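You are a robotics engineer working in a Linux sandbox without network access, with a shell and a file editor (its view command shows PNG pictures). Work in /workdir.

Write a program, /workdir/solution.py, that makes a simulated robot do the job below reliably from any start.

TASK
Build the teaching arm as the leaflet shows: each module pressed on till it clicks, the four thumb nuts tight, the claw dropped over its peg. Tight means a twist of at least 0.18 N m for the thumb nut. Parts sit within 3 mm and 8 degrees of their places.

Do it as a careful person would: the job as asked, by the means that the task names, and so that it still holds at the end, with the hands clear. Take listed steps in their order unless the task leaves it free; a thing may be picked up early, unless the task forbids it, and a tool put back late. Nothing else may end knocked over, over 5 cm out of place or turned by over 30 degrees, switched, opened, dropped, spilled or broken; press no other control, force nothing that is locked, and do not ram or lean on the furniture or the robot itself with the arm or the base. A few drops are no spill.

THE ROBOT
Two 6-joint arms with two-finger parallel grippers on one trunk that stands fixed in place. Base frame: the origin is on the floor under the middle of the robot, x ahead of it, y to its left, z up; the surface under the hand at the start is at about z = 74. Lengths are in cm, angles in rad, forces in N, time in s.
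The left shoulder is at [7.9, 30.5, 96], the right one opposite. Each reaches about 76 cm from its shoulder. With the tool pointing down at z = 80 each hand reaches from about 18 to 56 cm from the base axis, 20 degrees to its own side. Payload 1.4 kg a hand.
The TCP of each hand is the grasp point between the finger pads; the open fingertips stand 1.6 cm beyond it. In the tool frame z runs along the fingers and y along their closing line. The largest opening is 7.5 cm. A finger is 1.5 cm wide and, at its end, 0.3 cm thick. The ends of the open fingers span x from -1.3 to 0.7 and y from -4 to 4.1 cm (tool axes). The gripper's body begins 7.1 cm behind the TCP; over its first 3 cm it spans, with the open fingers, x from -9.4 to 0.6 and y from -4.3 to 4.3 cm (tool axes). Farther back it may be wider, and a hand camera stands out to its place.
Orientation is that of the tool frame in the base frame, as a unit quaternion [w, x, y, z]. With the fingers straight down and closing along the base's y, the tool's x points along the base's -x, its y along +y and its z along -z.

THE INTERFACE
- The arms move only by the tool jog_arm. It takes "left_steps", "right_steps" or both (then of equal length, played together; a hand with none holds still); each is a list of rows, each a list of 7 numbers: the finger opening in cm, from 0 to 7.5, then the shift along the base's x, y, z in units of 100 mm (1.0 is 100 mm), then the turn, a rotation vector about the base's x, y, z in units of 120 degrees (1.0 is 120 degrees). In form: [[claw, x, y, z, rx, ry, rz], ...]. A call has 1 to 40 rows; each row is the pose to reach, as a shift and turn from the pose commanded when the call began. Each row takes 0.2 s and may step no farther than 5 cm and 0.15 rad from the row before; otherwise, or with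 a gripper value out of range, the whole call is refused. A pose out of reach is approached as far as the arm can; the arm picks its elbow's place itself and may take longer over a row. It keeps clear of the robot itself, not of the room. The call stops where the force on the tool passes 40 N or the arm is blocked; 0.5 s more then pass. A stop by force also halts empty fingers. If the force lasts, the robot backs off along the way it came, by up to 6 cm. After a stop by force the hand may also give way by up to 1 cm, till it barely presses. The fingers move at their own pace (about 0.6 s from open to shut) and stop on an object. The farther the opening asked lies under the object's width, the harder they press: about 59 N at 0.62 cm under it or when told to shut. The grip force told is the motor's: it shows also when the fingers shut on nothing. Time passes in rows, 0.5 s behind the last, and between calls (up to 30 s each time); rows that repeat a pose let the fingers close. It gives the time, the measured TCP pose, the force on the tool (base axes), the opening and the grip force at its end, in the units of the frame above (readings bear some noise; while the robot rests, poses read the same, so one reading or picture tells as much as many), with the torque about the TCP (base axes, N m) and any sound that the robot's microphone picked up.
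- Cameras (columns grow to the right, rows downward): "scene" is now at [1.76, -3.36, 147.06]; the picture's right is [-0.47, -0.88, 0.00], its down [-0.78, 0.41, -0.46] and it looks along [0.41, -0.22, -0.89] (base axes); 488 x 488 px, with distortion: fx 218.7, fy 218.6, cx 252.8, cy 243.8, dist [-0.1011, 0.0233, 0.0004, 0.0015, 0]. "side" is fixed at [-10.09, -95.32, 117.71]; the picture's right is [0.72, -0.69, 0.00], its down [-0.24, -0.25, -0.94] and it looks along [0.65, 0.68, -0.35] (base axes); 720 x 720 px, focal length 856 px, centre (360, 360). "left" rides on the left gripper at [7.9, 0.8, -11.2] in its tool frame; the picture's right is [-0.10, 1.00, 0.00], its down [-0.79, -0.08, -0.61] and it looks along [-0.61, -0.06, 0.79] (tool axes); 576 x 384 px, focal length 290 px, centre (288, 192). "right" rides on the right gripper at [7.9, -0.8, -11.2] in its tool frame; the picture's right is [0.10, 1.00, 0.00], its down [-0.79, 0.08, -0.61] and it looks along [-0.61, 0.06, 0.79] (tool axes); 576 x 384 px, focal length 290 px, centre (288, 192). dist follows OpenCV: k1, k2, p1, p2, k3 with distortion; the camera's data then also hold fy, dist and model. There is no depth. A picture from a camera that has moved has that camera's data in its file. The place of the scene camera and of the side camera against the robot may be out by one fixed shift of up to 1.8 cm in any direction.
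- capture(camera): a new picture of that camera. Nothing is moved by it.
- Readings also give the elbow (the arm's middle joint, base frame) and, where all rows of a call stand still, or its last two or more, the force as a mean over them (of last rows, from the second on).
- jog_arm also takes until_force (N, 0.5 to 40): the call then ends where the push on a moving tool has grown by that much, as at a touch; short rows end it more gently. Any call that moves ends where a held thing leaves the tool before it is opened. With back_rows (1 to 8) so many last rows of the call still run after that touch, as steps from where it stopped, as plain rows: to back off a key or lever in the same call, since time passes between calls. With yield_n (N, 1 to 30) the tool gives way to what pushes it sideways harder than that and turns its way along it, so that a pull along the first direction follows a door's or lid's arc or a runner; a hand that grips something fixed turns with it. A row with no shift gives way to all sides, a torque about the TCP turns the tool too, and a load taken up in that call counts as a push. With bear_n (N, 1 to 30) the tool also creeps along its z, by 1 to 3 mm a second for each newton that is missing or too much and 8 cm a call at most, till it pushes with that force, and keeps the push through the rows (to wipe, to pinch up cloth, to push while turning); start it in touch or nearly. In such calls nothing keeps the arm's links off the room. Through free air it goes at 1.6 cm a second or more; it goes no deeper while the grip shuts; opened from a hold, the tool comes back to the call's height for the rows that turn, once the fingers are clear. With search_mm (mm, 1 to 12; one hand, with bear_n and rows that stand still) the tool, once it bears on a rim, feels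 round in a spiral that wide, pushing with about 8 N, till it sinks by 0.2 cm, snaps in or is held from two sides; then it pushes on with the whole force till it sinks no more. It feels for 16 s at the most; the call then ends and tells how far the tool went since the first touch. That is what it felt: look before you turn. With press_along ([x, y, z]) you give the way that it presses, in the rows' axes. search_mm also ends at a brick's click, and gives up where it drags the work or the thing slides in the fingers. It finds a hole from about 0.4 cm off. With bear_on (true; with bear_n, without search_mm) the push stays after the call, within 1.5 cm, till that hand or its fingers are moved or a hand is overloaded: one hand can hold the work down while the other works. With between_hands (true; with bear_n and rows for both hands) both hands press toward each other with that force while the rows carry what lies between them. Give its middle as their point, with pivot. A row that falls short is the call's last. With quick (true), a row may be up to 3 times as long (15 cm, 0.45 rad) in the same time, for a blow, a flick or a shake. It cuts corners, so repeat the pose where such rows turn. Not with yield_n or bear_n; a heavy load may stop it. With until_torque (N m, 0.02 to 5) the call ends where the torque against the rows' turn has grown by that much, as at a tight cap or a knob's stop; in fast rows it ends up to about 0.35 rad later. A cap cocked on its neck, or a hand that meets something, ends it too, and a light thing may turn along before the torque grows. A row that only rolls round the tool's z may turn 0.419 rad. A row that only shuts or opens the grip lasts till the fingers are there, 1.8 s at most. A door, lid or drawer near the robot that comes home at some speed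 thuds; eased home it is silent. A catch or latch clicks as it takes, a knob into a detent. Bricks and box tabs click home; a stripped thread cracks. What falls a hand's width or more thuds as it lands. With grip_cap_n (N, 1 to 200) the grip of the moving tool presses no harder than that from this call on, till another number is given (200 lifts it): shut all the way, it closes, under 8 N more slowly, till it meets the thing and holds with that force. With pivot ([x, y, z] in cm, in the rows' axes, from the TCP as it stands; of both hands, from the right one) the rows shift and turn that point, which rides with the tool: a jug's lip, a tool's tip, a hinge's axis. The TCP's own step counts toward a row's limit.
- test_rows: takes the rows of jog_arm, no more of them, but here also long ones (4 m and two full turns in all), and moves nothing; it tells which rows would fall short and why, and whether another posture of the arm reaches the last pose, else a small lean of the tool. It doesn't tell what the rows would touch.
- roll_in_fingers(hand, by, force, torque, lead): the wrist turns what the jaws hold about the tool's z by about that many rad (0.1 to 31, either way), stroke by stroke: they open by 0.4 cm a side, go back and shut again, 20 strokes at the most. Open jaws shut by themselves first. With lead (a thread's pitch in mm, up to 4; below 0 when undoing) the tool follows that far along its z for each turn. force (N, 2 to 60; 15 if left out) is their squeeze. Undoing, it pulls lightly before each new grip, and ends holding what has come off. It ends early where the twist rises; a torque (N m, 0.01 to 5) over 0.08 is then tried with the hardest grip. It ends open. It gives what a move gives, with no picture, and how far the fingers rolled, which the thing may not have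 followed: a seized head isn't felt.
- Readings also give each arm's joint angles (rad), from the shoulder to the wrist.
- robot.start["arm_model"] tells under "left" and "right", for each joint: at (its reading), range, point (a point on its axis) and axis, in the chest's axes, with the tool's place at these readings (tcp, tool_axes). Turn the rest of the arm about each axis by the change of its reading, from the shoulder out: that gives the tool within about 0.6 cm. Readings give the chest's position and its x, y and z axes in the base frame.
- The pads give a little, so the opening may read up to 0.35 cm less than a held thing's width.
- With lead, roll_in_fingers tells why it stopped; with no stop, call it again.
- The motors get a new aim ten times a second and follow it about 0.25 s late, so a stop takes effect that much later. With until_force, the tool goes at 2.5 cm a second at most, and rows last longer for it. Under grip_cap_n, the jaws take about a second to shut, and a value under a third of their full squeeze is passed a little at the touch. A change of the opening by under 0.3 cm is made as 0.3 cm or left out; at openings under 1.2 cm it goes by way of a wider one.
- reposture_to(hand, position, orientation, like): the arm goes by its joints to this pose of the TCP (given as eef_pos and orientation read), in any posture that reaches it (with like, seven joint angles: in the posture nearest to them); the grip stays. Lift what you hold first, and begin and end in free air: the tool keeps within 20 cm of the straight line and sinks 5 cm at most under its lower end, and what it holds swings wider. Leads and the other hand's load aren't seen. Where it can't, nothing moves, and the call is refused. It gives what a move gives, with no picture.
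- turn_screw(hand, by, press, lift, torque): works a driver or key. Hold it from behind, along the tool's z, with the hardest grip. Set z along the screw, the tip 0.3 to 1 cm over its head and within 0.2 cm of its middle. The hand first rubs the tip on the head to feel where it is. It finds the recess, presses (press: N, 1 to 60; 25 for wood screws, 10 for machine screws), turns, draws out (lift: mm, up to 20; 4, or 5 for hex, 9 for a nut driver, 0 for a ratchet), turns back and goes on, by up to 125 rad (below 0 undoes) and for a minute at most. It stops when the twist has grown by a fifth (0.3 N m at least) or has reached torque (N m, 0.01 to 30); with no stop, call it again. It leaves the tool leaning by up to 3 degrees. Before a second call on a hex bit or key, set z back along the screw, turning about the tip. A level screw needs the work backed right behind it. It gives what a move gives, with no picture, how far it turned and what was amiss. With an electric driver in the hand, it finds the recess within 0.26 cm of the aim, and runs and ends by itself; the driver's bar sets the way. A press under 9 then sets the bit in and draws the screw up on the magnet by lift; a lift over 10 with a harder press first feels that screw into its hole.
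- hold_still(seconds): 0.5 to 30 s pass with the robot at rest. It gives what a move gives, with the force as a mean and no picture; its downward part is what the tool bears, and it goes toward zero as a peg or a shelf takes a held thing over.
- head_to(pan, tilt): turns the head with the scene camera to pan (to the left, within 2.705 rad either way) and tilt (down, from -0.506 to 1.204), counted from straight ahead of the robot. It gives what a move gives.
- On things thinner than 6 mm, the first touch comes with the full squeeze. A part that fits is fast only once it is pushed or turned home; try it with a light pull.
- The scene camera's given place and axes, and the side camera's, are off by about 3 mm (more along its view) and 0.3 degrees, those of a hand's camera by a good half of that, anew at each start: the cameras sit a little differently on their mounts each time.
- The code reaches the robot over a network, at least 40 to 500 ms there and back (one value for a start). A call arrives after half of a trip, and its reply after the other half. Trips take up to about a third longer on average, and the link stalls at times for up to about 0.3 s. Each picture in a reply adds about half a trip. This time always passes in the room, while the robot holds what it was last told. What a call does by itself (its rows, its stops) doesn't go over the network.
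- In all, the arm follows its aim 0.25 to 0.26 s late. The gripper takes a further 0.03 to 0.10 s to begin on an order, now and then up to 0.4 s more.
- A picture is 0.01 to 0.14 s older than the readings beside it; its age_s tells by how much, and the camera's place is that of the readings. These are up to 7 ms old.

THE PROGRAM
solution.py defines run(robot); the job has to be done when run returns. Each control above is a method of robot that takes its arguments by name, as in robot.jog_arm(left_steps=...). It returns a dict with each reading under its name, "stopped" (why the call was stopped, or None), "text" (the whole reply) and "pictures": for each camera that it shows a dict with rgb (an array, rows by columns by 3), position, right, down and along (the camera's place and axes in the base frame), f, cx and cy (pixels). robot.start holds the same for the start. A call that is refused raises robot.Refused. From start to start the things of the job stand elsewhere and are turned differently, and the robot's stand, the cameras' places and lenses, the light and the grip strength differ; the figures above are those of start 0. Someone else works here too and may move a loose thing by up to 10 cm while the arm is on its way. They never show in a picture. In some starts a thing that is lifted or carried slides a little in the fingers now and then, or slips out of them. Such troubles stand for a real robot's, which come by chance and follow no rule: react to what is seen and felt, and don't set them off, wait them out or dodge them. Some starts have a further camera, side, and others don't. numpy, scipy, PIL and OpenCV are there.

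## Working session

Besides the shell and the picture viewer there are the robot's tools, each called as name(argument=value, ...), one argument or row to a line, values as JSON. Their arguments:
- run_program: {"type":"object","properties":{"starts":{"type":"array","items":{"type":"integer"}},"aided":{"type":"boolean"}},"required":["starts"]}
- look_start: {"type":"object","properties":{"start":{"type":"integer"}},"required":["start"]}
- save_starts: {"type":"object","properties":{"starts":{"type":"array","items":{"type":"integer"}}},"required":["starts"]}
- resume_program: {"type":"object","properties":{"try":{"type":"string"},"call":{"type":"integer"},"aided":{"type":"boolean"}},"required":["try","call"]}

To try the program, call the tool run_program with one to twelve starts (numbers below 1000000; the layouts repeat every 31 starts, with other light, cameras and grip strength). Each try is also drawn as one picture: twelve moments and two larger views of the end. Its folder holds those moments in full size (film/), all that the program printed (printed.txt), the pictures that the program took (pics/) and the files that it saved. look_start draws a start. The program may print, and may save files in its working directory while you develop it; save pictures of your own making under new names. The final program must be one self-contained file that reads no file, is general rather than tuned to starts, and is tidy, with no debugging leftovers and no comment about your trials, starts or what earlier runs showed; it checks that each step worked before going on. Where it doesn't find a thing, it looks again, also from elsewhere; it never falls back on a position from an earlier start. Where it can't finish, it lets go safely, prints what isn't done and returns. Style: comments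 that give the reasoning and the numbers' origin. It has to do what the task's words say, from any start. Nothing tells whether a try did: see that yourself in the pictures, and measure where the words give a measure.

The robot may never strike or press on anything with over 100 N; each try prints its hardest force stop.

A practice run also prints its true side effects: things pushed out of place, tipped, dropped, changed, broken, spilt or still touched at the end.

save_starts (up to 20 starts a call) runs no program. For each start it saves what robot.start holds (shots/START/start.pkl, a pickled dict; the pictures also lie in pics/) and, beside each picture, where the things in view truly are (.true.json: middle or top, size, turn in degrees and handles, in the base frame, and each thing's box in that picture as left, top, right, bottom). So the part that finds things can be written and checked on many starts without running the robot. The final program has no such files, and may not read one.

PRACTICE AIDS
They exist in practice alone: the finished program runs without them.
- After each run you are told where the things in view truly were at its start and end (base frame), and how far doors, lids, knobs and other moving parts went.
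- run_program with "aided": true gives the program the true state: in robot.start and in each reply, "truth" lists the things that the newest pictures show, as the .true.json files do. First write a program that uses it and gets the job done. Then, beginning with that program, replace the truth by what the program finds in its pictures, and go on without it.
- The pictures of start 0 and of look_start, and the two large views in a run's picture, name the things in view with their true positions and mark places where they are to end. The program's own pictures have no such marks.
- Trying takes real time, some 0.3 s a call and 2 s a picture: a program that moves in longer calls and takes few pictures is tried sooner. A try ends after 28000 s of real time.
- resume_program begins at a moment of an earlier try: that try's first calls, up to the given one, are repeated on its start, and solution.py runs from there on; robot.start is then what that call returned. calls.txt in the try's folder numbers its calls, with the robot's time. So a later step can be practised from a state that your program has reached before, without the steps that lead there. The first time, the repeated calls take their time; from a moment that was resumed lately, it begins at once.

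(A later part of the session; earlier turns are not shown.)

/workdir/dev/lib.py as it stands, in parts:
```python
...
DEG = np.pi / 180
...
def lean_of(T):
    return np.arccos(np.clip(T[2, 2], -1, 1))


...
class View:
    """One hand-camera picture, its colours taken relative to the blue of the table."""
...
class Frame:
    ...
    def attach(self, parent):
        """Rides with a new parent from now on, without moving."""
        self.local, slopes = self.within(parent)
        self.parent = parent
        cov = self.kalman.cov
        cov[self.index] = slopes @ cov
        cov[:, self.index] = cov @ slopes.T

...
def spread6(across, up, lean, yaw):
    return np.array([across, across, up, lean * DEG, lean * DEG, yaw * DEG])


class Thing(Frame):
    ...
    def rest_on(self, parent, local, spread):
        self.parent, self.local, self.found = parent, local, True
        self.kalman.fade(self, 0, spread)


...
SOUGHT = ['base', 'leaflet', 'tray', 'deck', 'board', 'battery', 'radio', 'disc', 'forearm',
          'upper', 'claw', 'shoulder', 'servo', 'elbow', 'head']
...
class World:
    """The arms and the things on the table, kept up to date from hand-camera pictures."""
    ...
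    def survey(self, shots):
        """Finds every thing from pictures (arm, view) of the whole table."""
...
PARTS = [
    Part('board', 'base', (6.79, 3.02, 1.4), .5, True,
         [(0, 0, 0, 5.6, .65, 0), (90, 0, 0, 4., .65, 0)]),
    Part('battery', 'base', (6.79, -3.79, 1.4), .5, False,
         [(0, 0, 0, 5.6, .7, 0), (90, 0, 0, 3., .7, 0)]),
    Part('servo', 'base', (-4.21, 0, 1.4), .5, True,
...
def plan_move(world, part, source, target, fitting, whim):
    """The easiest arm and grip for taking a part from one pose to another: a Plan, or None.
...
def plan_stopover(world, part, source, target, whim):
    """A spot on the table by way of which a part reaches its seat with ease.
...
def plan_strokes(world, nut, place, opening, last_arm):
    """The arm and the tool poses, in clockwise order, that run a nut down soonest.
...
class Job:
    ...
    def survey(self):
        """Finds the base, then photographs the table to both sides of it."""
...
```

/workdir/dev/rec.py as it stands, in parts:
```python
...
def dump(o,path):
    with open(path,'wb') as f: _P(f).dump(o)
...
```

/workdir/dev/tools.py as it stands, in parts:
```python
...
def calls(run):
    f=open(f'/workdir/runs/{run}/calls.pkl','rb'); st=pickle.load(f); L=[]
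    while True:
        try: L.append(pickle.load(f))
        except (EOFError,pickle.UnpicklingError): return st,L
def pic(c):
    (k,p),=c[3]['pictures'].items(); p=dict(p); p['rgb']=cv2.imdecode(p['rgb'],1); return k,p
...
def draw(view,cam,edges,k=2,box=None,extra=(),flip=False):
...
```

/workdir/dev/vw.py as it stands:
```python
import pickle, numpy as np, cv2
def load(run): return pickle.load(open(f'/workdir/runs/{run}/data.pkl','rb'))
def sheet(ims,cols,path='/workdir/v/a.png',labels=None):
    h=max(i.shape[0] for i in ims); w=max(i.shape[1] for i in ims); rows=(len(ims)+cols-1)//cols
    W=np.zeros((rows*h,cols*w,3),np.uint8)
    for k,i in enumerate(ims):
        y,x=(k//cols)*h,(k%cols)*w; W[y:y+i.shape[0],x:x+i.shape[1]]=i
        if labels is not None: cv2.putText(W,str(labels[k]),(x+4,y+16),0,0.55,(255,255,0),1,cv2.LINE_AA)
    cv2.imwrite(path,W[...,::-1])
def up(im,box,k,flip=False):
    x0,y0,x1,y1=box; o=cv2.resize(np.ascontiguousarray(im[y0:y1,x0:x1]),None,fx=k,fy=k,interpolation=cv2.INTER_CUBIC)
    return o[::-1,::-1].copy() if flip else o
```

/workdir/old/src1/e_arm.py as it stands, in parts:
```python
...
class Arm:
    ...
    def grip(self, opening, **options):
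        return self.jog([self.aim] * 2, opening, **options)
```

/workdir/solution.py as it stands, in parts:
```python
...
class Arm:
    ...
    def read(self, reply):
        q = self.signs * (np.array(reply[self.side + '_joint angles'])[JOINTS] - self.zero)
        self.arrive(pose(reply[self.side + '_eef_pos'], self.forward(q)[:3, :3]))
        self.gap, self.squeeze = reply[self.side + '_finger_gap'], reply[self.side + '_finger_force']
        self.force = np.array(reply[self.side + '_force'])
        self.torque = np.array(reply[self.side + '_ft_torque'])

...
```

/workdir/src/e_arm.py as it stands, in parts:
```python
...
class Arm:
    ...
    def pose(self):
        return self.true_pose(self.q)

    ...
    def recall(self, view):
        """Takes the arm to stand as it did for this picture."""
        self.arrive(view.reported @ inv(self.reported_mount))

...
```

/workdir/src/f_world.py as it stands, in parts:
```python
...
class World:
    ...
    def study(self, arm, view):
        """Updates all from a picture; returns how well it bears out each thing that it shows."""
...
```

```bash
cd /workdir/src; sed -n 1,330p h_job.py
```

```text
# ---------------------------------------------------------------- setting a part on

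class Hunt:
    """Where a socket may truly take its peg, given where it was seen to stand on the rim."""

    STEP = .02
    GRID = np.stack(np.meshgrid(*[np.arange(-15, 16) * STEP] * 2), -1)
    PLAY = .06          # the clearance of the kit's joints, and about the scatter of a move

    def __init__(self, cov):
        self.odds = np.exp(-.5 * (self.GRID @ np.linalg.inv(cov) * self.GRID).sum(-1))

    def missed(self, at):
        self.odds *= 1 - .75 * np.exp(-(abs(self.GRID - at).max(-1) / self.PLAY) ** 4)

    def best(self):
        chance = cv2.GaussianBlur(self.odds, (0, 0), self.PLAY / self.STEP)
        return self.GRID.reshape(-1, 2)[chance.argmax()]


def watch(world, arm, touched=False):
    """A picture with a part in the hand. A touch bends the arm in ways that it doesn't read."""
    thing, kalman = arm.held, world.kalman
    kalman.loosen(thing, [.01, .005, .01, .1 * DEG, .25 * DEG, .1 * DEG])
    if touched:
        kalman.loosen(arm.tool, spread6(.08, .08, .25, .25))
        kalman.loosen(world['base'], spread6(.03, 0, 0, .2))
    view = arm.capture()
    supports = world.follow_held(arm, view)
    if thing.support < .35:
        raise Setback('it does not show in the hand')
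    return view, supports


def let_go(arm, rest, opening, distance):
    """Eases off to the pose rest, opens, and draws back along the fingers."""
    arm.held = None
    rows = arm.rows_for([rest] * 3 + arm.line([back(rest, distance)], 1.1, start=rest))
    arm.jog(rows + rows[-1:], [arm.opening] * 2 + [opening] * (len(rows) - 1))
    arm.unsettle(0)


class Fitting:
    """Sets the part that a hand holds onto its seat."""

    # Blur makes the held part look a little larger, and so nearer to the camera, than it is.
    NEARER = .04

    def __init__(self, world, part, plan):
        self.world, self.part, self.plan, self.arm = world, part, plan, plan.arm
        self.thing, self.host = world[part.name], world[part.host]
        self.seat = part.seat @ plan.spin
        self.aside = np.zeros(2)
        self.rest = None

    def in_hand(self):
        ray = unit(self.thing.local[:3, 3] - self.arm.camera.local[:3, 3])
        return pose(self.NEARER * ray) @ self.thing.local

    def goal(self, height, aside=None, twist=0.):
        """The tool's pose that has the part this high over its seat."""
        aside = self.aside if aside is None else aside
        return (self.host.pose @ pose((*aside, height)) @ self.seat @ pose(yaw=twist)
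                @ inv(self.in_hand()))

    def see(self, touched=False):
        """The part's shift from its seat, from a new picture."""
        view, supports = watch(self.world, self.arm, touched)
        if not touched:
            self.world.confirm(self.arm, view, supports, self.world['base'])
        T = inv(self.host.pose) @ self.arm.tool.pose @ self.in_hand()
        log('  see', sys._getframe(1).f_code.co_name, 'T' if touched else 'F', fmt(step_between(self.seat, T)), 'F', self.arm.force, 'aim', self.aside, 'ray', unit(move(inv(self.host.pose), self.thing.pose[:3, 3]) - move(inv(self.host.pose), self.arm.camera.pose[:3, 3])))   #DEV
        return T[:3, 3] - self.seat[:3, 3]

    def bear(self, force):
        return self.arm.give(-UP * force, self.thing.pose[:3, 3])

    def enter(self):
        """Gets the socket over its peg: aims by eye, lowers, and tries again after a miss.

        The joints have no chamfer and little more play than a move of the arm scatters.
        """
        arm, depth = self.arm, self.part.depth
        self.see()
        hunt = None
        for _ in range(12):
            # Coming from above leaves the joints' friction as it will be on the way down.
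            over = [self.goal(depth + 1.2)] if hunt else []
            for _ in range(3):
                arm.steer(*over, self.goal(depth + .7), stride=.6)
                over, shift = [], self.see()
                if np.linalg.norm(shift[:2] - self.aside) < .35 and shift[2] > depth + .2:
                    break
            if not hunt:
                slopes = self.thing.within(self.host)[1][:2]
                hunt = Hunt(2 * slopes @ self.world.kalman.cov @ slopes.T + .04 ** 2 * np.eye(2))
            arm.steer(self.goal(depth + .45), self.goal(depth - .45), stride=.2, free=False)
            for may_slide in (self.plan.grip.hold.width > 1.38, False):
                shift = self.see(touched=True)
                if self.is_in(shift):
                    return
                if shift[2] < depth + .15:
                    hunt.missed(shift[:2])
                self.aside = hunt.best()
                if not may_slide or shift[2] > depth + .35:
                    break
                self.slide(shift[:2])
        raise Setback('it does not go onto its seat')

    def is_in(self, shift):
        if self.part.kind == 'nut':
            return np.linalg.norm(shift[:2]) < .12 and shift[2] < .7 and self.catch_thread()
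        inside = shift[2] < self.part.depth - .18 and np.linalg.norm(shift[:2]) < .35
        if inside:
            self.aside = .7 * shift[:2]
        return inside

    def slide(self, start):
        """Drags the part from the rim across the socket's place and back, bearing on it lightly.

        The soft arm winds up by about half a centimetre before the part follows.
        """
        way = self.aside - start
        far = np.linalg.norm(way) + .55
        spots = [start + unit(way) * s for s in np.r_[np.arange(.1, far, .11), far, far]]
        poses = [self.goal(self.part.depth - .1, spot) for spot in spots + [self.aside]]
        self.arm.jog([q + self.bear(3.5) for q in self.arm.rows_for(poses)])

    def catch_thread(self):
        """Gives the nut its first turn, and tries with a light pull whether it has taken."""
        arm = self.arm
        twists = np.linspace(0, FIRST_TURN, 8)[1:]
        rows = arm.rows_for([self.goal(self.part.depth - .1, twist=twist) for twist in twists])
        rows = [q + self.bear(4) for q in rows]
        self.rest = self.goal(self.part.depth - .08, twist=FIRST_TURN)
        rows += [arm.rows_for([raised(self.rest, .15)])[0] - self.bear(3.5)] * 2
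        arm.jog(rows)
        return self.see(touched=True)[2] < self.part.depth + .1

    def push(self):
        """Pushes the part home: till it clicks, or as hard as its kind needs."""
        arm, part = self.arm, self.part
        # The stiffest click takes 24 N, and the arm stops by itself at 40 N.
        enough = {'spacer': 0, 'claw': 0, 'deck': 8, 'battery': 20}.get(part.kind, 29)
        for _ in range(4):
            self.rest = self.goal(0)
            rows = arm.rows_for(arm.line([self.rest], .45))
            seated, rows = rows[-1], [q + self.bear(2.5) for q in rows]
            force, goal = 2.5, min(enough, 20) + 2
            while goal < 56:
                rows += [seated + self.bear(f) for f in np.arange(goal, force, -6)[::-1]]
                arm.jog(rows + rows[-1:])
                log('  push', goal, arm.force, arm.clicks, fmt(step_between(self.rest, arm.tool.pose)))   #DEV
                if arm.clicks or arm.force[2] > enough - 1 or enough < 10:
                    break
                rows, force, goal = [], goal, goal + np.clip(enough + 2 - arm.force[2], 3, 8)
            if arm.clicks:
                return
            if enough > 10:
                arm.jog([seated + self.bear(4)] * 2)
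            shift = self.see(touched=True)
            if shift[2] < .13 and not part.clicks:
                return
            if shift[2] < .13 and self.holds_fast():
                return
            if shift[2] > part.depth - .1:
                break
            self.wiggle(shift[2])
        raise Setback('it does not go home')

    def holds_fast(self):
        self.arm.jog([self.arm.rows_for([self.goal(.15)])[0] - self.bear(2.5)] * 3)
        return self.see(touched=True)[2] < .15

    def wiggle(self, height):
        """Frees a part that sticks on its way down."""
        angles = np.arange(1, 17) * np.pi / 4
        poses = [self.goal(height - .1, .3 * np.array([np.cos(a), np.sin(a)]), DEG * np.sin(a / 2))
                 for a in angles] + [self.goal(height - .1, np.zeros(2))]
        self.arm.jog([q + self.bear(5) for q in self.arm.rows_for(poses)])
        self.aside = np.zeros(2)

    def run(self):
        arm, thing, part = self.arm, self.thing, self.part
        arm.clicks = 0
        self.enter()
        height = part.depth - .08 if part.kind == 'nut' else 0
        if part.kind != 'nut':
            self.push()
        thing.rest_on(self.host, raised(self.seat, height), spread6(.07, .1, .7, 1.5))
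        self.world.kalman.loosen(self.world['base'], spread6(.1, 0, 0, .6))
        let_go(arm, self.rest, self.plan.release, self.plan.grip.standoff(thing.shape) - 1)
        support = self.world.study(arm, arm.capture()).get(thing, SURE)
        log('  released', fmt(step_between(self.seat, thing.local)), round(float(support), 2), 'clicks', arm.clicks)   #DEV
        # A click is proof enough; else the picture must not speak against it.
        if not arm.clicks and support < .3:
            thing.found = False
            raise Setback('it does not show on its seat')


# ---------------------------------------------------------------- running a nut down

class Tightening:
    """Turns a nut that has caught its thread, stroke by stroke, till it is tight.

    The pads slip on the nut at about 0.012 N m for each newton of squeeze. That limits the twist
    to less than what would turn the whole base on the table (about 0.6 N m).
    """

    WIDTH, OPEN = 2.45, 3.7
    # A free nut reads up to 0.13 N m from the joints' friction; tight is 0.18 more than that.
    FREE, TIGHT = .17, .33

    def __init__(self, world, part, arm, poses, squeeze):
        self.world, self.part, self.arm, self.poses = world, part, arm, poses
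        self.nut, self.squeeze = world[part.name], squeeze
        self.index = len(poses) // 2

    def opening_for(self, force):
        """The squeeze is full at 0.62 cm under the width."""
        return self.WIDTH - .62 * force / self.squeeze

    def height(self):
        return self.nut.local[2, 3] - self.part.seat[2, 3]

    def at(self, index):
        place = move(self.world['base'].pose, raised(self.part.seat, max(self.height(), 0))[:3, 3])
        return pose(place) @ self.poses[index]

    def swing(self, start, end, stride):
        """Poses from one of the stroke's headings (5 degrees apart) to another."""
        count = int(np.ceil(abs(end - start) / stride))
        return [self.at(k) for k in np.linspace(start, end, count + 1)[1:].round().astype(int)]

    def see(self):
        world, arm = self.world, self.arm
        world.kalman.loosen(self.nut, spread6(.01, .08, .2, 0))
        world.kalman.loosen(world['base'], spread6(.05, 0, 0, .3))
        view = arm.capture()
        world.confirm(arm, view, world.study(arm, view), self.nut)
        log('  nut', fmt(step_between(self.part.seat, self.nut.local)), 'tq', arm.torque, 'grip', arm.squeeze, arm.gap, 'F', arm.force, 'off', fmt(step_between(self.at(self.index), arm.tool.pose)))   #DEV
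        if self.nut.parent is not world['base'] or lean_of(self.nut.pose) > .2:
            raise Setback('it has come off its stud')

    def stroke(self, first, last, force, stride, count=1):
        """Opens, swings back, grips and turns; it ends still gripping, so the twist can be read."""
        poses, openings = [], []
        for _ in range(count):
            swing_back = self.swing(self.index, first, stride)
            turning = self.swing(first, last, stride)
            poses += [self.at(self.index), *swing_back, self.at(first), *turning, self.at(last)]
            openings += [self.OPEN] * (1 + len(swing_back))
            openings += [self.opening_for(force)] * (2 + len(turning))
            self.index = last
        self.arm.jog(self.arm.rows_for(poses), openings, quick=True)

    def prove(self, force):
        """Turns on in small steps with a firmer grip; returns the greatest twist that it meets."""
        first = min(len(self.poses) // 2 + 1, len(self.poses) - 1) - 4
        self.stroke(first, first + 2, force, 3)
        twists = [self.arm.torque[2]]
        while max(twists) < self.TIGHT and self.index < min(first + 9, len(self.poses) - 1):
            if len(twists) >= 3 and max(twists) < self.FREE:
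                break
            self.index += 1
            self.arm.jog(self.arm.rows_for([self.at(self.index)]))
            twists.append(self.arm.torque[2])
        log('  prove', force, np.array(twists), self.arm.squeeze)   #DEV
        return max(twists)

    def run(self):
        arm, last = self.arm, len(self.poses) - 1
        self.see()
        arm.steer(back(self.at(self.index), 3.5), self.at(self.index))
        self.see()
        force = 40
        for count in range(45):
            # The first stroke is slow: it shows how true the arm swings.
            self.stroke(0, last, 27, 3.7 if count else 1.7, 2 if count and last < 26 else 1)
            self.see()
            # The pictures give the height to about a turn of the 0.8 mm thread.
            if self.height() < .13 and (arm.torque[2] > self.FREE or count % 2) or (
                    self.height() < .3 and arm.torque[2] > .22):
                twist = self.prove(force)
                if twist >= self.TIGHT:
                    break
                force += 8 * (twist > .22)
        else:
            raise Setback('it does not get tight')
        # Opening before anything else, as the least turn back would slacken it.
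        arm.jog([arm.aim], self.OPEN)
        let_go(arm, self.at(self.index), self.OPEN, 3.5)
        self.see()


# ---------------------------------------------------------------- the job

class Job:
    def __init__(self, robot):
        self.robot, self.world = robot, World(robot)
        self.chance, self.failures = np.random.default_rng(0), 0
        self.squeeze, self.last_arm = {}, None
        self.done = []

    def whim(self, count):
        return self.chance.uniform(0, .5 * min(self.failures, 3), count)

    # ---- getting about

    def park(self, arm):
        side = np.sign(arm.foot[1])
        T = pose((30, 42 * side, 99), tool_axes(20 * DEG * side, 5 * DEG))
        if np.linalg.norm(step_between(T, arm.tool.pose)[:3]) > 11:
            travel(self.world, arm, arm.inverse(T))

    def bring(self, arm, q, opening=None):
        for other in self.world.arms:
            if other is not arm:
                self.park(other)
        travel(self.world, arm, q, opening)
        self.last_arm = arm

    def view_of(self, arm, spot, **how):
        """A picture of a spot, or None if the arm can't get one."""
        q = vantage(self.world, arm, np.array(spot, float), **how)
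        if q is None:
            return None
        self.bring(arm, q, WIDEST)
```

```bash
cd /workdir/src; sed -n 331,600p h_job.py
```

```text
        return arm.capture()

    # ---- finding

    def survey(self):
        """Finds the base, then photographs the table to both sides of it."""
        world = self.world
        right, left = world.arms
        for y in (-12, -35, 5, -55):
            view = self.view_of(right, (50, y, TABLE_Z))
            world.take_tint(right, [view])
            merit, T = world.sight_base(right, view)
            if merit > .25:
                break
        else:
            raise Setback('the base is not to be seen')
        shots = [(right, view)]
        for arm, offsets in ((right, ((14, -8), (16, -32), (-6, -14), (-6, -34))),
                             (left, ((0, 0), (14, 16), (16, 36), (-6, 14), (-6, 36)))):
            for offset in offsets:
                view = self.view_of(arm, (*(T[:2, 3] + offset), TABLE_Z))
                shots += [(arm, view)] if view else []
        world.survey(shots)
        for name in SOUGHT:
            if not world[name].known:
                try:
                    self.seek(world[name])
                except Setback as setback:
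                    print(f'{setback}; it will be sought again later')

    def seek(self, thing):
        """Looks for a lost thing: around its last place from several sides, then everywhere."""
        world = self.world
        thing = next(t for t in thing.chain()[::-1] if not t.found)
        base, last = world['base'].pose[:3, 3], thing.pose[:3, 3]
        views = []
        if last.any():
            views = [(last, 17, 0), ((*last[:2], TABLE_Z), 23, .6), ((*last[:2], TABLE_Z), 23, -.6)]
        spots = [base + (dx, dy, 0) for dx in (-14, 2, 18) for dy in (-42, -21, 0, 21, 42)]
        spots.sort(key=lambda spot: np.linalg.norm(spot - last))
        views += [(spot, 20, swing) for swing in (0, .6) for spot in spots]
        log('SEEK', thing.name, last)   #DEV
        for spot, height, swing in views:
            arm = min(world.arms, key=lambda arm: np.linalg.norm(arm.foot - spot))
            view = self.view_of(arm, spot, height=height, swing=swing)
            if view:
                world.study(arm, view)
                if world.recover(arm, view, thing):
                    return
        raise Setback(f'the {thing.name} is not to be seen')

    # ---- handling

    def pick(self, part, plan):
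        world, arm, grip = self.world, plan.arm, plan.grip
        thing, planned = world[part.name], world[part.name].pose
        standoff = grip.standoff(thing.shape)
        self.bring(arm, arm.joints_for(back(planned @ grip.pose, standoff)), plan.opening)
        for far in (True, False):
            view = arm.capture()
            world.confirm(arm, view, world.study(arm, view), thing)
            if far and part.kind == 'disc' and thing.parent is None:
                world.read_peg(arm, view, thing)
            moved = step_between(planned, thing.pose)
            log('  approach', fmt(step_between(arm.tool.pose, thing.pose @ grip.pose)), 'moved', fmt(moved))   #DEV
            if np.linalg.norm(moved[:3]) > 2 or np.linalg.norm(moved[3:]) > 12 * DEG:
                raise Setback('it lies elsewhere than thought', blame=False)
            if far:
                arm.steer(*(back(thing.pose @ grip.pose, d) for d in (standoff - .8, 2.2)), stride=1.2)
        rows = arm.rows_for(arm.line([back(thing.pose @ grip.pose, d) for d in (1.5, 0)], .8))
        arm.jog(rows + rows[-1:] * 3, [plan.opening] * (len(rows) + 1) + [0, 0])
        log('  gripped', arm.gap, arm.squeeze, arm.force, fmt(step_between(arm.tool.pose, thing.pose @ grip.pose)))   #DEV
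        if abs(arm.gap + .08 - grip.hold.width) > .35:
            self.world.kalman.loosen(thing, spread6(.5, .1, 2, 8))
            let_go(arm, arm.tool.pose, plan.opening, standoff)
            raise Setback(f'the fingers met something {arm.gap:.1f} cm wide')
        self.squeeze[arm] = arm.squeeze
        host = thing.parent
        if world['stand'].parent is thing:
            world['stand'].attach(None)
        thing.attach(arm.tool)
        arm.held, thing.support, self.grip = thing, 0, grip
        self.square_up(arm, thing, grip)
        rise = 3.5
        if host is world[part.host]:
            rise = max(2, (host.pose @ part.seat)[2, 3] + part.depth + 2 - thing.pose[2, 3])
        arm.steer(raised(arm.tool.pose, rise), stride=1.2)
        world.kalman.loosen(thing, [.04, .01, .04, .1 * DEG, .4 * DEG, .1 * DEG])
        before = thing.local   #DEV
        watch(world, arm)
        log('  lifted', fmt(step_between(before, thing.local)), round(float(thing.support), 2), arm.gap)   #DEV

    def square_up(self, arm, thing, grip):
        """Feeds in that shutting the fingers has centred the part and laid it flat to the pads."""
        kalman, flat_sided = self.world.kalman, grip.hold.closing is not None
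        yaw = 6 if flat_sided else 2 if thing.kind == 'disc' else 0
        kalman.loosen(thing, [.05, .4, .03, 2 * DEG, .7 * DEG, yaw * DEG],
                      thing.local[:3, :3] @ about(2, grip.heading))
        T, slopes = thing.within(arm.tool)
        lever = T[:3, :3] @ grip.centre
        rows = [(slopes[:3] - cross_matrix(lever) @ slopes[3:])[1]]
        residuals, spread = [-(T[:3, 3] + lever)[1]], [.04]
        for axis in [UP] + flat_sided * [about(2, grip.heading)[:, 0]]:
            along = T[:3, :3] @ axis
            rows.append(-(cross_matrix(along) @ slopes[3:])[1])
            residuals.append(-along[1])
            spread.append(.4 * DEG)
        kalman.observe(np.array(rows), np.array(residuals), spread)

    def put_down(self, arm, spot, opening):
        """Sets the held part on the table, feeling for it."""
        world, thing = self.world, arm.held
        self.bring(arm, arm.joints_for(raised(spot, 2.5) @ inv(thing.local)))
        watch(world, arm)
        arm.steer(raised(spot, .7) @ inv(thing.local), stride=.7)
        unloaded = arm.force[2]
        for height in (-.1, -.4, -.7, -1.):
            arm.steer(raised(spot, height) @ inv(thing.local), stride=.3, free=False)
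            log('  down', height, arm.force, unloaded)   #DEV
            if arm.force[2] > unloaded + 3:
                break
        thing.rest_on(None, pose((*thing.pose[:2, 3], spot[2, 3]), spot[:3, :3]),
                      spread6(.3, .03, .2, 3))
        let_go(arm, arm.tool.pose, opening, self.grip.standoff(thing.shape))
        view = arm.capture()
        world.confirm(arm, view, world.study(arm, view), thing)

    def free_hands(self):
        """After a setback: sets down what a hand still holds, and draws the hands back."""
        world = self.world
        for arm in world.arms:
            thing = arm.held
            if thing:
                arm.jog([arm.aim] * 2)
            if thing and arm.gap < self.grip.hold.width - .6:
                # It has slipped out, and lies somewhere below.
                thing.rest_on(None, pose((*thing.pose[:2, 3], TABLE_Z), yaw=yaw_of(thing.pose)),
                              spread6(1, .05, .5, 6))
                arm.held, thing.found = None, False
            elif thing:
                arm.steer(raised(arm.tool.pose, 2.), free=False)
                spots = free_spots(world, thing)
                cost = strain(arm, spots @ inv(thing.local), 3.5)
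                for k in np.argsort(cost)[:40]:
                    opening, free = hand_room(world, arm, thing, [raised(spots[k], .4) @ inv(thing.local)],
                                              self.grip, 2.5, (1.4,))
                    if free > 0:
                        self.put_down(arm, spots[k], opening)
                        break
            elif clearance(world, arm, arm.q, arm.gap)[0] < .5:
                let_go(arm, arm.tool.pose, max(arm.opening, min(arm.gap + 1.2, WIDEST)), 4)

    # ---- one part after another

    def is_on(self, part):
        thing = self.world[part.name]
        if not thing.known or thing.parent is not self.world[part.host]:
            return False
        shift = thing.local[:3, 3] - part.seat[:3, 3]
        return np.linalg.norm(shift[:2]) < .3 and shift[2] < (.75 if part.kind == 'nut' else .28)

    def set_on(self, part):
        """Takes a part to its seat, by way of the table where that gives a much better grip."""
        world, thing = self.world, self.world[part.name]
        if lean_of(thing.pose) > .5:
            raise Setback('it has toppled over')
        for _ in range(2):
            target = world[part.host].pose @ part.seat
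            plan = plan_move(world, part, thing.pose, target, True, self.whim)
            cost = plan.cost if plan else np.inf
            stopover = cost > 1.6 and plan_stopover(world, part, thing.pose, target, self.whim)
            if not stopover or stopover[0] + 1.2 > cost:
                break
            _, spot, plan = stopover
            log('===== stopover', part.name, plan.arm.side, round(plan.grip.heading / DEG), round(plan.grip.tilt / DEG), 'cost %.1f -> %.1f' % (cost, stopover[0]), spot[:2, 3])   #DEV
            self.pick(part, plan)
            self.put_down(plan.arm, spot @ plan.spin, plan.release)
            plan = None
        if not plan:
            raise Setback('no hand can take it to its seat')
        log('=====', part.name, plan.arm.side, round(plan.grip.heading / DEG), round(plan.grip.tilt / DEG), 'cost %.1f' % plan.cost, plan.opening, plan.release)   #DEV
        self.pick(part, plan)
        fitting = Fitting(world, part, plan)
        self.bring(plan.arm, plan.arm.joints_for(fitting.goal(part.depth + 2)))
        fitting.run()

    def tighten(self, part):
        world, nut = self.world, self.world[part.name]
        arm, poses = plan_strokes(world, nut, (world['base'].pose @ part.seat)[:3, 3],
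                                  Tightening.OPEN, self.last_arm)
        log('===== strokes', part.name, arm.side, 'tilt', round(180 - lean_of(poses[0]) / DEG), 'sweep', 5 * len(poses) - 5)   #DEV
        tightening = Tightening(world, part, arm, poses, self.squeeze.get(arm, 55.))
        self.bring(arm, arm.joints_for(back(tightening.at(tightening.index), 4.5)), Tightening.OPEN)
        tightening.run()

    def fit(self, part):
        """Gets one part on, starting afresh after each setback. Returns whether it is on."""
        thing, self.failures = self.world[part.name], 0
        for attempt in range(14):
            try:
                if attempt:
                    self.free_hands()
                for needed in (self.world['base'], thing):
                    while not needed.known:
                        self.seek(needed)
                if not self.is_on(part):
                    self.set_on(part)
                if self.is_on(part):
                    if part.kind == 'nut':
                        self.tighten(part)
                    return True
            except (Setback, self.robot.Refused) as setback:
                print(f'{part.name}: {setback}')
                log('SETBACK', part.name, setback, '|', ' '.join(f'{f.name}:{f.lineno}' for f in traceback.extract_tb(setback.__traceback__)))   #DEV
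                self.failures += getattr(setback, 'blame', True)
                if self.failures > 4:
                    break
        return False

    def run(self):
        try:
            self.survey()
            self.build()
        except (Setback, self.robot.Refused) as setback:
            print(setback)
        self.finish()

    def build(self):
        for part in PARTS[len(self.done):]:
            dump(self, f'j{ROBOT.n}_{part.name[:3] + part.name[-1]}.pkl')   #DEV
            if not self.fit(part):
                break
            self.done.append(part)

    def finish(self):
        """Lets go of everything, takes the hands clear and says what is not done."""
        for step in (self.free_hands, *(lambda arm=arm: self.park(arm) for arm in self.world.arms)):
            try:
                step()
            except (Setback, self.robot.Refused) as setback:
                print(setback)
        missing = [part.name for part in PARTS if part not in self.done]
        print('Not done: ' + ', '.join(missing) if missing else 'The teaching arm is built.')
        log('END', missing)   #DEV
```

```bash
cd /workdir/dev; cat t_survey.py tools.py ovs.py; ls /workdir/runs | head -60 | tr '\n' ' '; cat > names.py <<'E'
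import dis,sys,types,builtins,importlib.util
p=sys.argv[1]
spec=importlib.util.spec_from_file_location('m',p); m=importlib.util.module_from_spec(spec); spec.loader.exec_module(m)
code=compile(open(p).read(),p,'exec'); used=set(); attrs=set(); stored=set()
def walk(c):
    for i in dis.get_instructions(c):
        if i.opname in('LOAD_GLOBAL','LOAD_NAME'):
            used.add(i.argval)
            if i.opname=='LOAD_GLOBAL' and not hasattr(m,i.argval) and not hasattr(builtins,i.argval): print('undefined',i.argval,c.co_name)
        if i.opname in('LOAD_ATTR','LOAD_METHOD'): attrs.add(i.argval)
        if i.opname in('STORE_ATTR','STORE_NAME'): stored.add(i.argval)
    for k in c.co_consts:
        if isinstance(k,types.CodeType): walk(k)
walk(code)
print('unused',sorted(s for s in stored if s not in used and s not in attrs and not s.startswith('__')))
import numpy as np,cv2
known=set(dir(np))|set(dir(cv2))|set(dir(np.ndarray))|set(dir(dict))|set(dir(list))|set(dir(str))|set(dir(np.linalg))|set(dir(np.random))
print('unknown attrs',sorted(a for a in attrs if a not in stored and a not in known))
E
python names.py /workdir/solution.py
```

```text
from tools import *
for s in map(int,sys.argv[1:]):
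    st,L=calls(f'008_start{s}')
    R=NS(dict(start=st))
    t0=time.time(); W=World(R); A={a.side:a for a in W.arms}; shots=[]
    for c in L:
        if c[1]=='capture':
            h,p=pic(c); v=View(p,A[h].table_tint); shots.append((A[h],v))
    W.survey(shots); print('start',s,'time',round(time.time()-t0,1),[np.degrees(a.errors[:10]).round(1) for a in W.arms])
    tr=truth(s)
    for n in SOUGHT:
        t=W[n]; e=[step_between(T,t.pose) for m,T in tr if m==n]
        print(f'  {n:9}',t.known,t.pose[:2,3],round(yaw_of(t.pose)/DEG),(e[0][:2],round(e[0][5]/DEG,1)) if e else '',sorted([round(float(f[0]),2) for f in getattr(t,'finds',[])])[::-1][:5],W.supports.get(n))
    pickle.dump((W,shots),open(f"/workdir/dev/sv{s}.pkl","wb")); ims=[]
    for a,v in [shots[i] for i in(1,2,7,8)]:
        a.recall(v); W.study(a,v); ims.append(draw(v,a.camera.pose,W.edges,1,(0,0,576,300),[(W['leaflet'].shape,W['leaflet'].pose)]))
    sheet(ims,2)
import sys,pickle,json,time,glob,os; sys.path.insert(0,'/workdir/dev')
os.environ.setdefault('OPENBLAS_NUM_THREADS','1')
from lib import *
from vw import sheet,up
np.set_printoptions(precision=2,suppress=True,linewidth=200)
NAMES={'arm base':'base','battery pack':'battery','spacer':'spacer','deck plate':'deck','claw':'claw','control board':'board','radio module':'radio','base servo':'servo','thumb nut':'nut','turret disc':'disc','large joint servo':'shoulder'}
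def calls(run):
    f=open(f'/workdir/runs/{run}/calls.pkl','rb'); st=pickle.load(f); L=[]
    while True:
        try: L.append(pickle.load(f))
        except (EOFError,pickle.UnpicklingError): return st,L
def pic(c):
    (k,p),=c[3]['pictures'].items(); p=dict(p); p['rgb']=cv2.imdecode(p['rgb'],1); return k,p
def truth(start):
    o=[]
    for t in json.load(open(f'/workdir/shots/{start%31}/pics/000_left.true.json'))['things']:
        n=NAMES[t['name']]; T=pose((*t['centre'][:2],t['foot_top_z'][0]),yaw=np.radians(t['yaw'])); T=T@pose(-SHAPES[n].middle*[1,1,0]) if n=='claw' else T
        o.append((n,T))
    return o
def draw(view,cam,edges,k=2,box=None,extra=(),flip=False):
    im=cv2.resize(view.rgb.astype('u1'),None,fx=k,fy=k,interpolation=cv2.INTER_CUBIC); Ci=inv(cam)
    def dots(uv,cols):
        for p,c in zip((uv+.5)*k-.5,cols):
            if abs(p).max()<5000: cv2.circle(im,tuple(np.round(p*8).astype(int)),8,c,-1,cv2.LINE_AA,3)
    for t,e in edges.items(): dots(view.project(move(Ci@t.pose,e.points)),[(0,255,0) if h>.5 else (255,0,0) for h in e.hit])
    for sh,T in extra:
        T=Ci@T; P=move(T,sh.outline(-T[:3,3]@T[:3,:3],.25)[0]); P=P[P[:,2]>2]; dots(view.project(P),[(255,255,0)]*len(P))
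    if box: im=im[box[1]*k:box[3]*k,box[0]*k:box[2]*k]
    return im[::-1,::-1].copy() if flip else im
import sys,cv2,numpy as np
from vw import sheet
# usage: ovs.py cols w h scale run:call ...   crop about the TCP in the (flipped, 2x) overlays
cols,w,h,k=int(sys.argv[1]),int(sys.argv[2]),int(sys.argv[3]),float(sys.argv[4]); ims=[];lab=[]; run=None
for a in sys.argv[5:]:
    if ':' in a: run,a=a.split(':')
    im=cv2.imread(f'/workdir/runs/{run}/ov/{a}.jpg')[...,::-1]; cy=min(430,768-h//2) if h<768 else 384
    ims.append(cv2.resize(im[max(0,cy-h//2):cy+h//2,576-w//2:576+w//2],None,fx=k,fy=k,interpolation=cv2.INTER_AREA)); lab.append(run[-7:]+':'+a)
sheet(ims,cols,labels=lab)
003_start0 004_start0 005_start18 005_start24 006_start24 007_start18 007_start24 008_start1 008_start11 008_start14 008_start17 008_start2 008_start21 008_start26 008_start29 008_start3 008_start5 008_start7 008_start9 009_start3 010_start3 011_start3 012_start14 012_start3 012_start5 012_start7 013_start5 014_start14 014_start3 014_start5 014_start7 015_start14 016_start14 unused ['blame', 'io', 'merit', 'persistent_id', 'persistent_load', 'spread', 'undump']
unknown attrs ['Pickler', 'Unpickler', '__traceback__', '_getframe', 'closing', 'co_name', 'cost', 'equations', 'extract_tb', 'f_code', 'flush', 'format_exc', 'groupby', 'jog_arm', 'lineno', 'makedirs', 'namedtuple', 'process_time', 'product', 'release', 'spin', 'width', 'x', 'y']
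```

```bash
cd /workdir/dev; cat > t_off.py <<'E'
from tools import *
import types
class NS:
    def __init__(s,d): s.__dict__.update(d)
for s in map(int,sys.argv[1:]):
    st,L=calls(f'008_start{s}')
    R=NS(dict(start=st))
    t0=time.time(); W=World(R); A={a.side:a for a in W.arms}; shots=[]
    for c in L:
        if c[1]=='capture':
            h,p=pic(c); v=View(p,A[h].table_tint); shots.append((A[h],v))
    W.survey(shots); print('start',s,'time',round(time.time()-t0,1),[n for n in SOUGHT if not W[n].known])
    whim=lambda n:np.zeros(n); out=[]
    for part in PARTS:
        t0=time.time(); thing=W[part.name]; target=W[part.host].pose@part.seat
        plan=plan_move(W,part,thing.pose,target,True,whim); cost=plan.cost if plan else np.inf
        txt=f'{part.name}:'+(f'{plan.arm.side[0]}{round(plan.grip.tilt/DEG)}/{cost:.1f}' if plan else 'NONE')
        if cost>1.6:
            so=plan_stopover(W,part,thing.pose,target,whim); txt+=f' so {so[0]:.1f}' if so else ' so NONE'
        if W['stand'].parent is thing: W['stand'].attach(None)
        thing.rest_on(W[part.host],part.seat,spread6(.07,.1,.7,1.5))
        if part.kind=='nut':
            try:
                a,p=plan_strokes(W,thing,target[:3,3],3.7,None); txt+=f' {a.side[0]} t{round(180-lean_of(p[0])/DEG)} sw{5*len(p)-5}'
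            except Setback as e: txt+=str(e)
        out.append(txt+f'({time.time()-t0:.1f}s)')
    print('; '.join(out))
E
python t_off.py 1 11 17 29 2>&1 | tail -30
```

```text
start 1 time 9.5 ['disc', 'forearm', 'upper', 'claw', 'shoulder', 'servo', 'elbow', 'head']
board:r10/0.3(0.0s); battery:r10/0.3(0.1s); servo:NONE so 0.3(0.2s); radio:r10/0.2(0.0s); spacer 1:l30/0.3(0.1s); spacer 2:l45/1.0(0.1s); spacer 3:l20/0.1(0.1s); spacer 4:l35/0.5(0.1s); deck:NONE so NONE(1.1s); nut 1:r30/0.4 r t30 sw150(0.5s); nut 2:r40/0.8 r t10 sw200(0.5s); nut 3:l20/0.2 r t5 sw200(0.6s); nut 4:l40/0.8 r t5 sw200(0.5s); disc:NONE so NONE(0.1s); shoulder:l40/1.4(0.1s); upper:l45/1.9 so 0.3(0.8s); elbow:r20/0.2(0.0s); forearm:NONE so NONE(0.5s); head:NONE so NONE(0.0s); claw:NONE so NONE(3.5s)
start 11 time 9.3 ['disc', 'forearm', 'servo', 'head']
board:r10/0.3(0.1s); battery:r10/0.6(0.1s); servo:r5/0.5(0.0s); radio:r30/0.7(0.0s); spacer 1:r25/0.3(0.1s); spacer 2:r30/0.3(0.1s); spacer 3:r35/0.5(0.1s); spacer 4:r40/0.8(0.1s); deck:r25/0.7(0.0s); nut 1:r15/0.1 r t5 sw200(0.5s); nut 2:r20/0.1 r t5 sw200(0.5s); nut 3:r25/0.2 r t5 sw200(0.5s); nut 4:r30/0.4 r t5 sw200(0.5s); disc:NONE so NONE(0.1s); shoulder:r15/0.3(0.0s); upper:r30/0.4(0.0s); elbow:r15/0.1(0.0s); forearm:NONE so 0.6(0.2s); head:NONE so NONE(0.1s); claw:r40/1.3(0.0s)
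start 17 time 9.9 ['disc', 'upper', 'shoulder', 'head']
board:r25/0.5(0.0s); battery:r10/0.3(0.0s); servo:l20/0.4(0.0s); radio:r25/0.3(0.0s); spacer 1:l20/0.1(0.1s); spacer 2:l30/0.3(0.1s); spacer 3:l10/0.0(0.1s); spacer 4:l20/0.1(0.1s); deck:l15/0.6(0.0s); nut 1:l20/0.1 l t25 sw145(0.5s); nut 2:l30/0.5 r t45 sw120(0.4s); nut 3:l10/0.1 l t5 sw200(0.7s); nut 4:l20/0.1 r t15 sw155(0.7s); disc:NONE so NONE(0.1s); shoulder:NONE so NONE(5.9s); upper:l30/0.7(0.0s); elbow:r40/0.8(0.0s); forearm:r45/1.5(0.0s); head:NONE so NONE(0.0s); claw:r35/1.0(0.0s)
start 29 time 9.5 ['disc', 'forearm', 'upper', 'servo', 'head']
board:r10/0.3(0.0s); battery:r10/0.4(0.1s); servo:l20/0.4(0.0s); radio:r10/0.1(0.0s); spacer 1:l10/0.0(0.1s); spacer 2:l15/0.0(0.1s); spacer 3:l10/0.0(0.1s); spacer 4:l10/0.0(0.1s); deck:l25/0.9(0.0s); nut 1:l10/0.1 l t5 sw200(0.6s); nut 2:l15/0.1 l t10 sw200(0.6s); nut 3:l10/0.1 l t5 sw200(0.7s); nut 4:l10/0.1 r t5 sw200(0.7s); disc:l15/0.5(0.3s); shoulder:r20/0.2(0.0s); upper:r20/0.4(0.0s); elbow:l20/0.3(0.0s); forearm:l25/0.6(0.0s); head:NONE so NONE(0.1s); claw:r30/1.0(0.0s)
```

```bash
cd /workdir/dev; cat > t_sv.py <<'E'
from tools import *
class NS:
    def __init__(s,d): s.__dict__.update(d)
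for s in map(int,sys.argv[1:]):
    st,L=calls(f'008_start{s}')
    R=NS(dict(start=st))
    t0=time.time(); W=World(R); A={a.side:a for a in W.arms}; shots=[]
    for c in L:
        if c[1]=='capture':
            h,p=pic(c); v=View(p,A[h].table_tint); shots.append((A[h],v))
    W.survey(shots); print('start',s,' '.join(f"{n}:{getattr(W[n],'merit',0)}/{W[n].support:.2f}" for n in SOUGHT))
    pickle.dump((W,shots),open(f'/tmp/sv{s}.pkl','wb')) if 0 else None
    ims=[]
    for a,v in [shots[i] for i in(1,2,7,8)]:
        a.recall(v); W.study(a,v); ims.append(draw(v,a.camera.pose,W.edges,1,(0,0,576,300),[(t.shape,t.pose) for t in W.things.values() if not t.found and t.pose[:3,3].any()]))
    sheet(ims,2)
E
python t_sv.py 17 1; diff <(sed -n '/def survey/,$p' ../src/f_world.py) <(sed -n '/def survey/,$p' ../old/src1/f_world.py) | head -120
```

```text
start 17 base:0/0.82 leaflet:1.0/0.00 tray:0.7/0.86 deck:0.99/0.76 board:0.47/0.80 battery:0.97/0.60 radio:0.56/0.84 disc:0.93/0.32 forearm:0.71/0.76 upper:0.5/0.36 claw:0.7/0.80 shoulder:0.64/0.34 servo:0.69/0.81 elbow:0.78/0.47 head:0.96/0.21
start 1 base:0/0.79 leaflet:1.0/0.00 tray:0.71/0.79 deck:0.97/0.71 board:0.45/0.76 battery:0.94/0.81 radio:0.47/0.76 disc:0.93/0.34 forearm:0.78/0.23 upper:0.53/0.31 claw:0.91/0.39 shoulder:0.68/0.25 servo:0.66/0.36 elbow:0.75/0.45 head:0.95/0.20
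3,4c3,4
<         base, on_table = self['base'], spread6(1, .02, .1, 6)
<         # The base's known shape first tells each arm how far off its readings are.
---
>         upright = about(2, np.arange(-145, -30, 11) * DEG)
>         base = self['base']
7,8c7,14
<             self.take_tint(arm, views)
<             finds = [self.sight_base(arm, view) for view in views]
---
>             # The top rows of these pictures show mostly bare table.
>             tint = np.median(np.vstack([view.features[:100:3, ::3] for view in views]), (0, 1))
>             arm.table_tint = arm.table_tint + tint
>             finds = []
>             for view in views:
>                 view.features -= tint
>                 arm.recall(view)
>                 finds.append(self.search(base, self.evidence(arm, view, but=[base]), upright))
10,20c16,24
<             merit, T = finds[order[0]]
<             log('base merits', arm.side, np.array([m for m, _ in finds]))   #DEV
<             if merit > .15:
<                 arm.recall(views[order[0]])
<                 seen = inv(arm.camera.pose) @ T
<                 if not base.known:
<                     base.rest_on(None, T, spread6(10, .02, .1, 60))
<                 base.insist(arm.camera, seen, [.6, .6, 2.] + [6 * DEG] * 3)
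<                 for k in order:
<                     arm.recall(views[k])
<                     self.study(arm, views[k])
---
>             arm.recall(views[order[0]])
>             T = finds[order[0]][1]
>             seen = inv(arm.camera.pose) @ T
>             if not base.known:
>                 self.set_down(base, T, doubt=10)
>             base.insist(arm.camera, seen, [.6, .6, 2.] + [6 * DEG] * 3)
>             for k in order:
>                 arm.recall(views[k])
>                 self.study(arm, views[k])
32,33c36,37
<                 finds = [(1, best_pose(evidence, LEAFLET_FOOT, poses,
<                                        np.diag(on_table)[FLAT_STEPS])[1])]
---
>                 finds = [(1, best_pose(evidence, LOOKS[name], poses,
>                                        np.diag(spread6(1, 0, 0, 3))[[0, 1, 5]])[1])]
35,36c39
<                 level = TABLE_Z + (STAND_TOP if name == 'deck' else 0)
<                 finds = [self.search(thing, e, LAID_OUT, [level]) for e in evidence]
---
>                 finds = [self.search(thing, e, upright) for e in evidence]
38,39c41,42
<             thing.merit = round(float(merit), 2)   #DEV
<             if merit > .2:
---
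>             thing.finds = finds
>             if merit > .3:
41c44
<                 thing.rest_on(None, T, on_table)
---
>                 self.set_down(thing, T)
43a47
>         self.supports = {}
46,50c50,51
<             for thing, support in self.study(arm, view).items():
<                 thing.support = max(thing.support, support)
<         log('survey', {n: (getattr(self[n], 'merit', 0), round(float(self[n].support), 2)) for n in SOUGHT})   #DEV
<         for name in SOUGHT[2:]:
<             self[name].found &= self[name].support > ASTRAY
---
>             for t, s in self.study(arm, view).items():
>                 self.supports.setdefault(t.name, []).append(round(float(s), 2))
```

View /workdir/v/a.png

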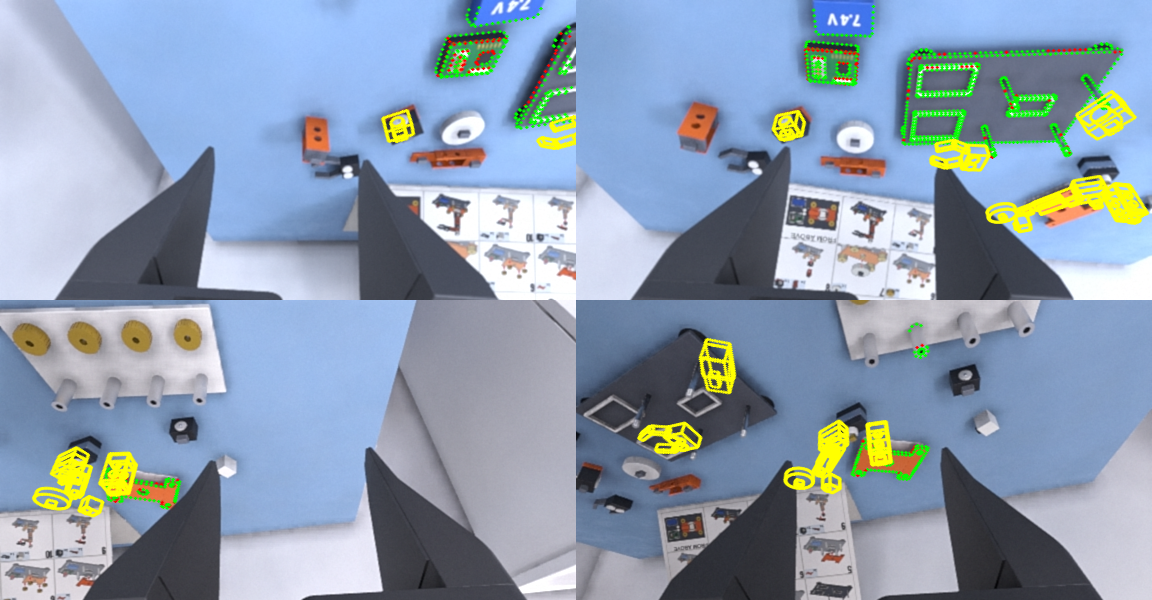

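```bash
cd /workdir/dev; sed -n '/def study/,/def survey/p' ../old/src1/f_world.py | head -120; cat ../old/src1/../../dev/m_survey.py; diff ../old/src1/c_vision.py ../src/c_vision.py | head -80
```

```text
    def study(self, arm, view):
        """Updates all from a picture; returns how well it bears out each thing that it shows."""
        things = [t for t in self.known() if t.name not in ('leaflet', 'stand')]
        supports = {}
        while True:
            others = self.known(but=things)
            step, drop, edges = fit_edges(self.kalman, view, arm.camera, things, lambda: [
                (t.shape, t.pose) for t in others] + arm.hand_items())
            clear = {t: e.support() for t, e in edges.items() if e.trust.sum() > 8}
            supports.update(clear)
            astray = [t for t in clear if clear[t] < .45]
            if not astray:
                self.kalman.settle(drop)
                self.edges = edges
                return supports
            self.kalman.shift(-step)
            things = [t for t in things if t not in astray]

    def search(self, thing, evidence, turns):
        """Where on the table the thing shows best, and how convincingly (1: in full)."""
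        shape = LOOKS.get(thing.name, thing.shape)
        cell = .3 + .06 * shape.radius
        poses = []
        for R in turns:
            rest = -(CUBE * (shape.high - shape.low) / 2 @ R[2]).min()
            height = TABLE_Z + rest + (STAND_TOP if thing.name == 'deck' else 0)
            spots = evidence.spots(shape, height)
            spots = np.unique((spots[:, :2] / cell).round(), axis=0) * cell
            spots = spots[(spots[:, 0] > 20) & (spots[:, 0] < 88) & (abs(spots[:, 1]) < 85)]
            poses.append(pose(np.c_[spots, np.full(len(spots), height)] - R @ shape.middle, R))
        poses = np.concatenate(poses)
        if not len(poses):
            return 0, None
        return best_pose([evidence], shape, poses, np.diag(spread6(.6 * cell, 0, 0, 6))[[0, 1, 5]])

    def set_down(self, thing, T, doubt=1.):
        """Enters a thing as resting on the table, with whatever comes with it."""
        thing.restart(None, T, spread6(doubt, .02, .1, 6 * doubt))
        thing.known = True
        if thing.name == 'tray':
            for name, slot in TRAY_SLOTS.items():
                self[name].restart(thing, slot, spread6(.04, .02, .5, 0))
                self[name].known = True
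        if thing.name == 'deck':
            self['stand'].restart(thing, pose(-UP * STAND_TOP), spread6(.05, 0, 0, 1))
            self['stand'].known = True

    def survey(self, shots):
def run(robot):
    robot=Recorder(robot); K=Filter(); arms={s:Arm(robot,s,K) for s in('left','right')}
    def go(a,p,h,t):
        q=a.inverse(pose(p,tool_axes(h*DEG,t*DEG))); assert a.room(q)>0,(p,q)
        r=a.jog(a.between(a.aim,q,4)+[q]); 
        if r['stopped']: print(r['stopped'])
    for s,g in(('right',-1),('left',1)):
        a=arms[s]; go(a,(30,42*g,99),20*g,5)
    for s,g in(('right',-1),('left',1)):
        a=arms[s]
        for p,h,t in(((33,-50,97),-15,0),((42,-52,97),-10,20),((42,-30,97),0,20),((34,-26,97),0,0),((34,-5,97),15,0),((42,-8,95),10,20)) if g<0 else (((33,42,97),10,0),((42,38,97),0,20),((42,15,97),-10,20),((34,18,97),-5,0),((33,-2,97),-20,5)):
            go(a,p,h,t); a.capture()
        go(a,(30,42*g,99),20*g,5)
11,14c11,32
< _d = json.load(open('/workdir/dev/col.json'))
< TINT = np.array(_d['mu'], 'f4')
< _COV = np.array(_d['cov'])
< WHITEN = np.linalg.cholesky(np.linalg.inv(_COV)).astype('f4')
---
> # Each colour's features less the table's, as they spread in hand pictures of the kit:
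> # three means, three standard deviations and the correlations 0-1, 0-2 and 1-2.
> COLOURS = np.array([
>     (0, 0, 0, .5, .5, .8, 0, 0, 0),                                 # anything
>     (-.003, .003, -.061, .026, .025, .182, -.05, .09, -.11),        # table
>     (.121, -.064, -1.161, .054, .055, .268, -.62, .40, -.44),       # black
>     (.153, -.089, -.493, .026, .027, .167, -.08, -.03, .01),        # slate
>     (.141, -.080, -.562, .033, .034, .281, -.36, .24, -.33),        # grey
>     (.186, -.175, .240, .028, .026, .197, -.12, -.09, -.06),        # white
>     (.755, -.656, -.277, .141, .160, .288, -.53, -.32, .17),        # orange
>     (.350, -.898, -.329, .087, .120, .289, -.12, -.12, .15),        # gold
>     (-.357, -.561, -.570, .283, .104, .253, -.23, .43, -.16),       # green
>     (1.174, -.023, -.882, .137, .089, .277, -.01, -.09, -.04),      # red
>     (-.249, .392, -.504, .139, .110, .345, -.51, .41, -.35),        # blue
>     (.167, -.139, .048, .036, .041, .195, -.59, .14, -.21),         # aluminium
>     (.065, -.021, -.505, .067, .054, .232, -.80, -.24, .21),        # steel
>     (.164, -.119, -.783, .031, .033, .215, -.30, .24, -.26),        # finger
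> ])
> TINT = COLOURS[:, :3].astype('f4')
> WHITEN = np.array([np.linalg.cholesky(np.linalg.inv(
>     np.outer(row[:3], row[:3]) * [[1, row[3], row[4]], [row[3], 1, row[5]], [row[4], row[5], 1]]))
>     for row in COLOURS[:, 3:]], 'f4')
72d89
<         self.owners = shape.owners[keep]
87d103
<         self.owners = self.owners[keep]
91d106
<         self.left, self.right = left, right
```

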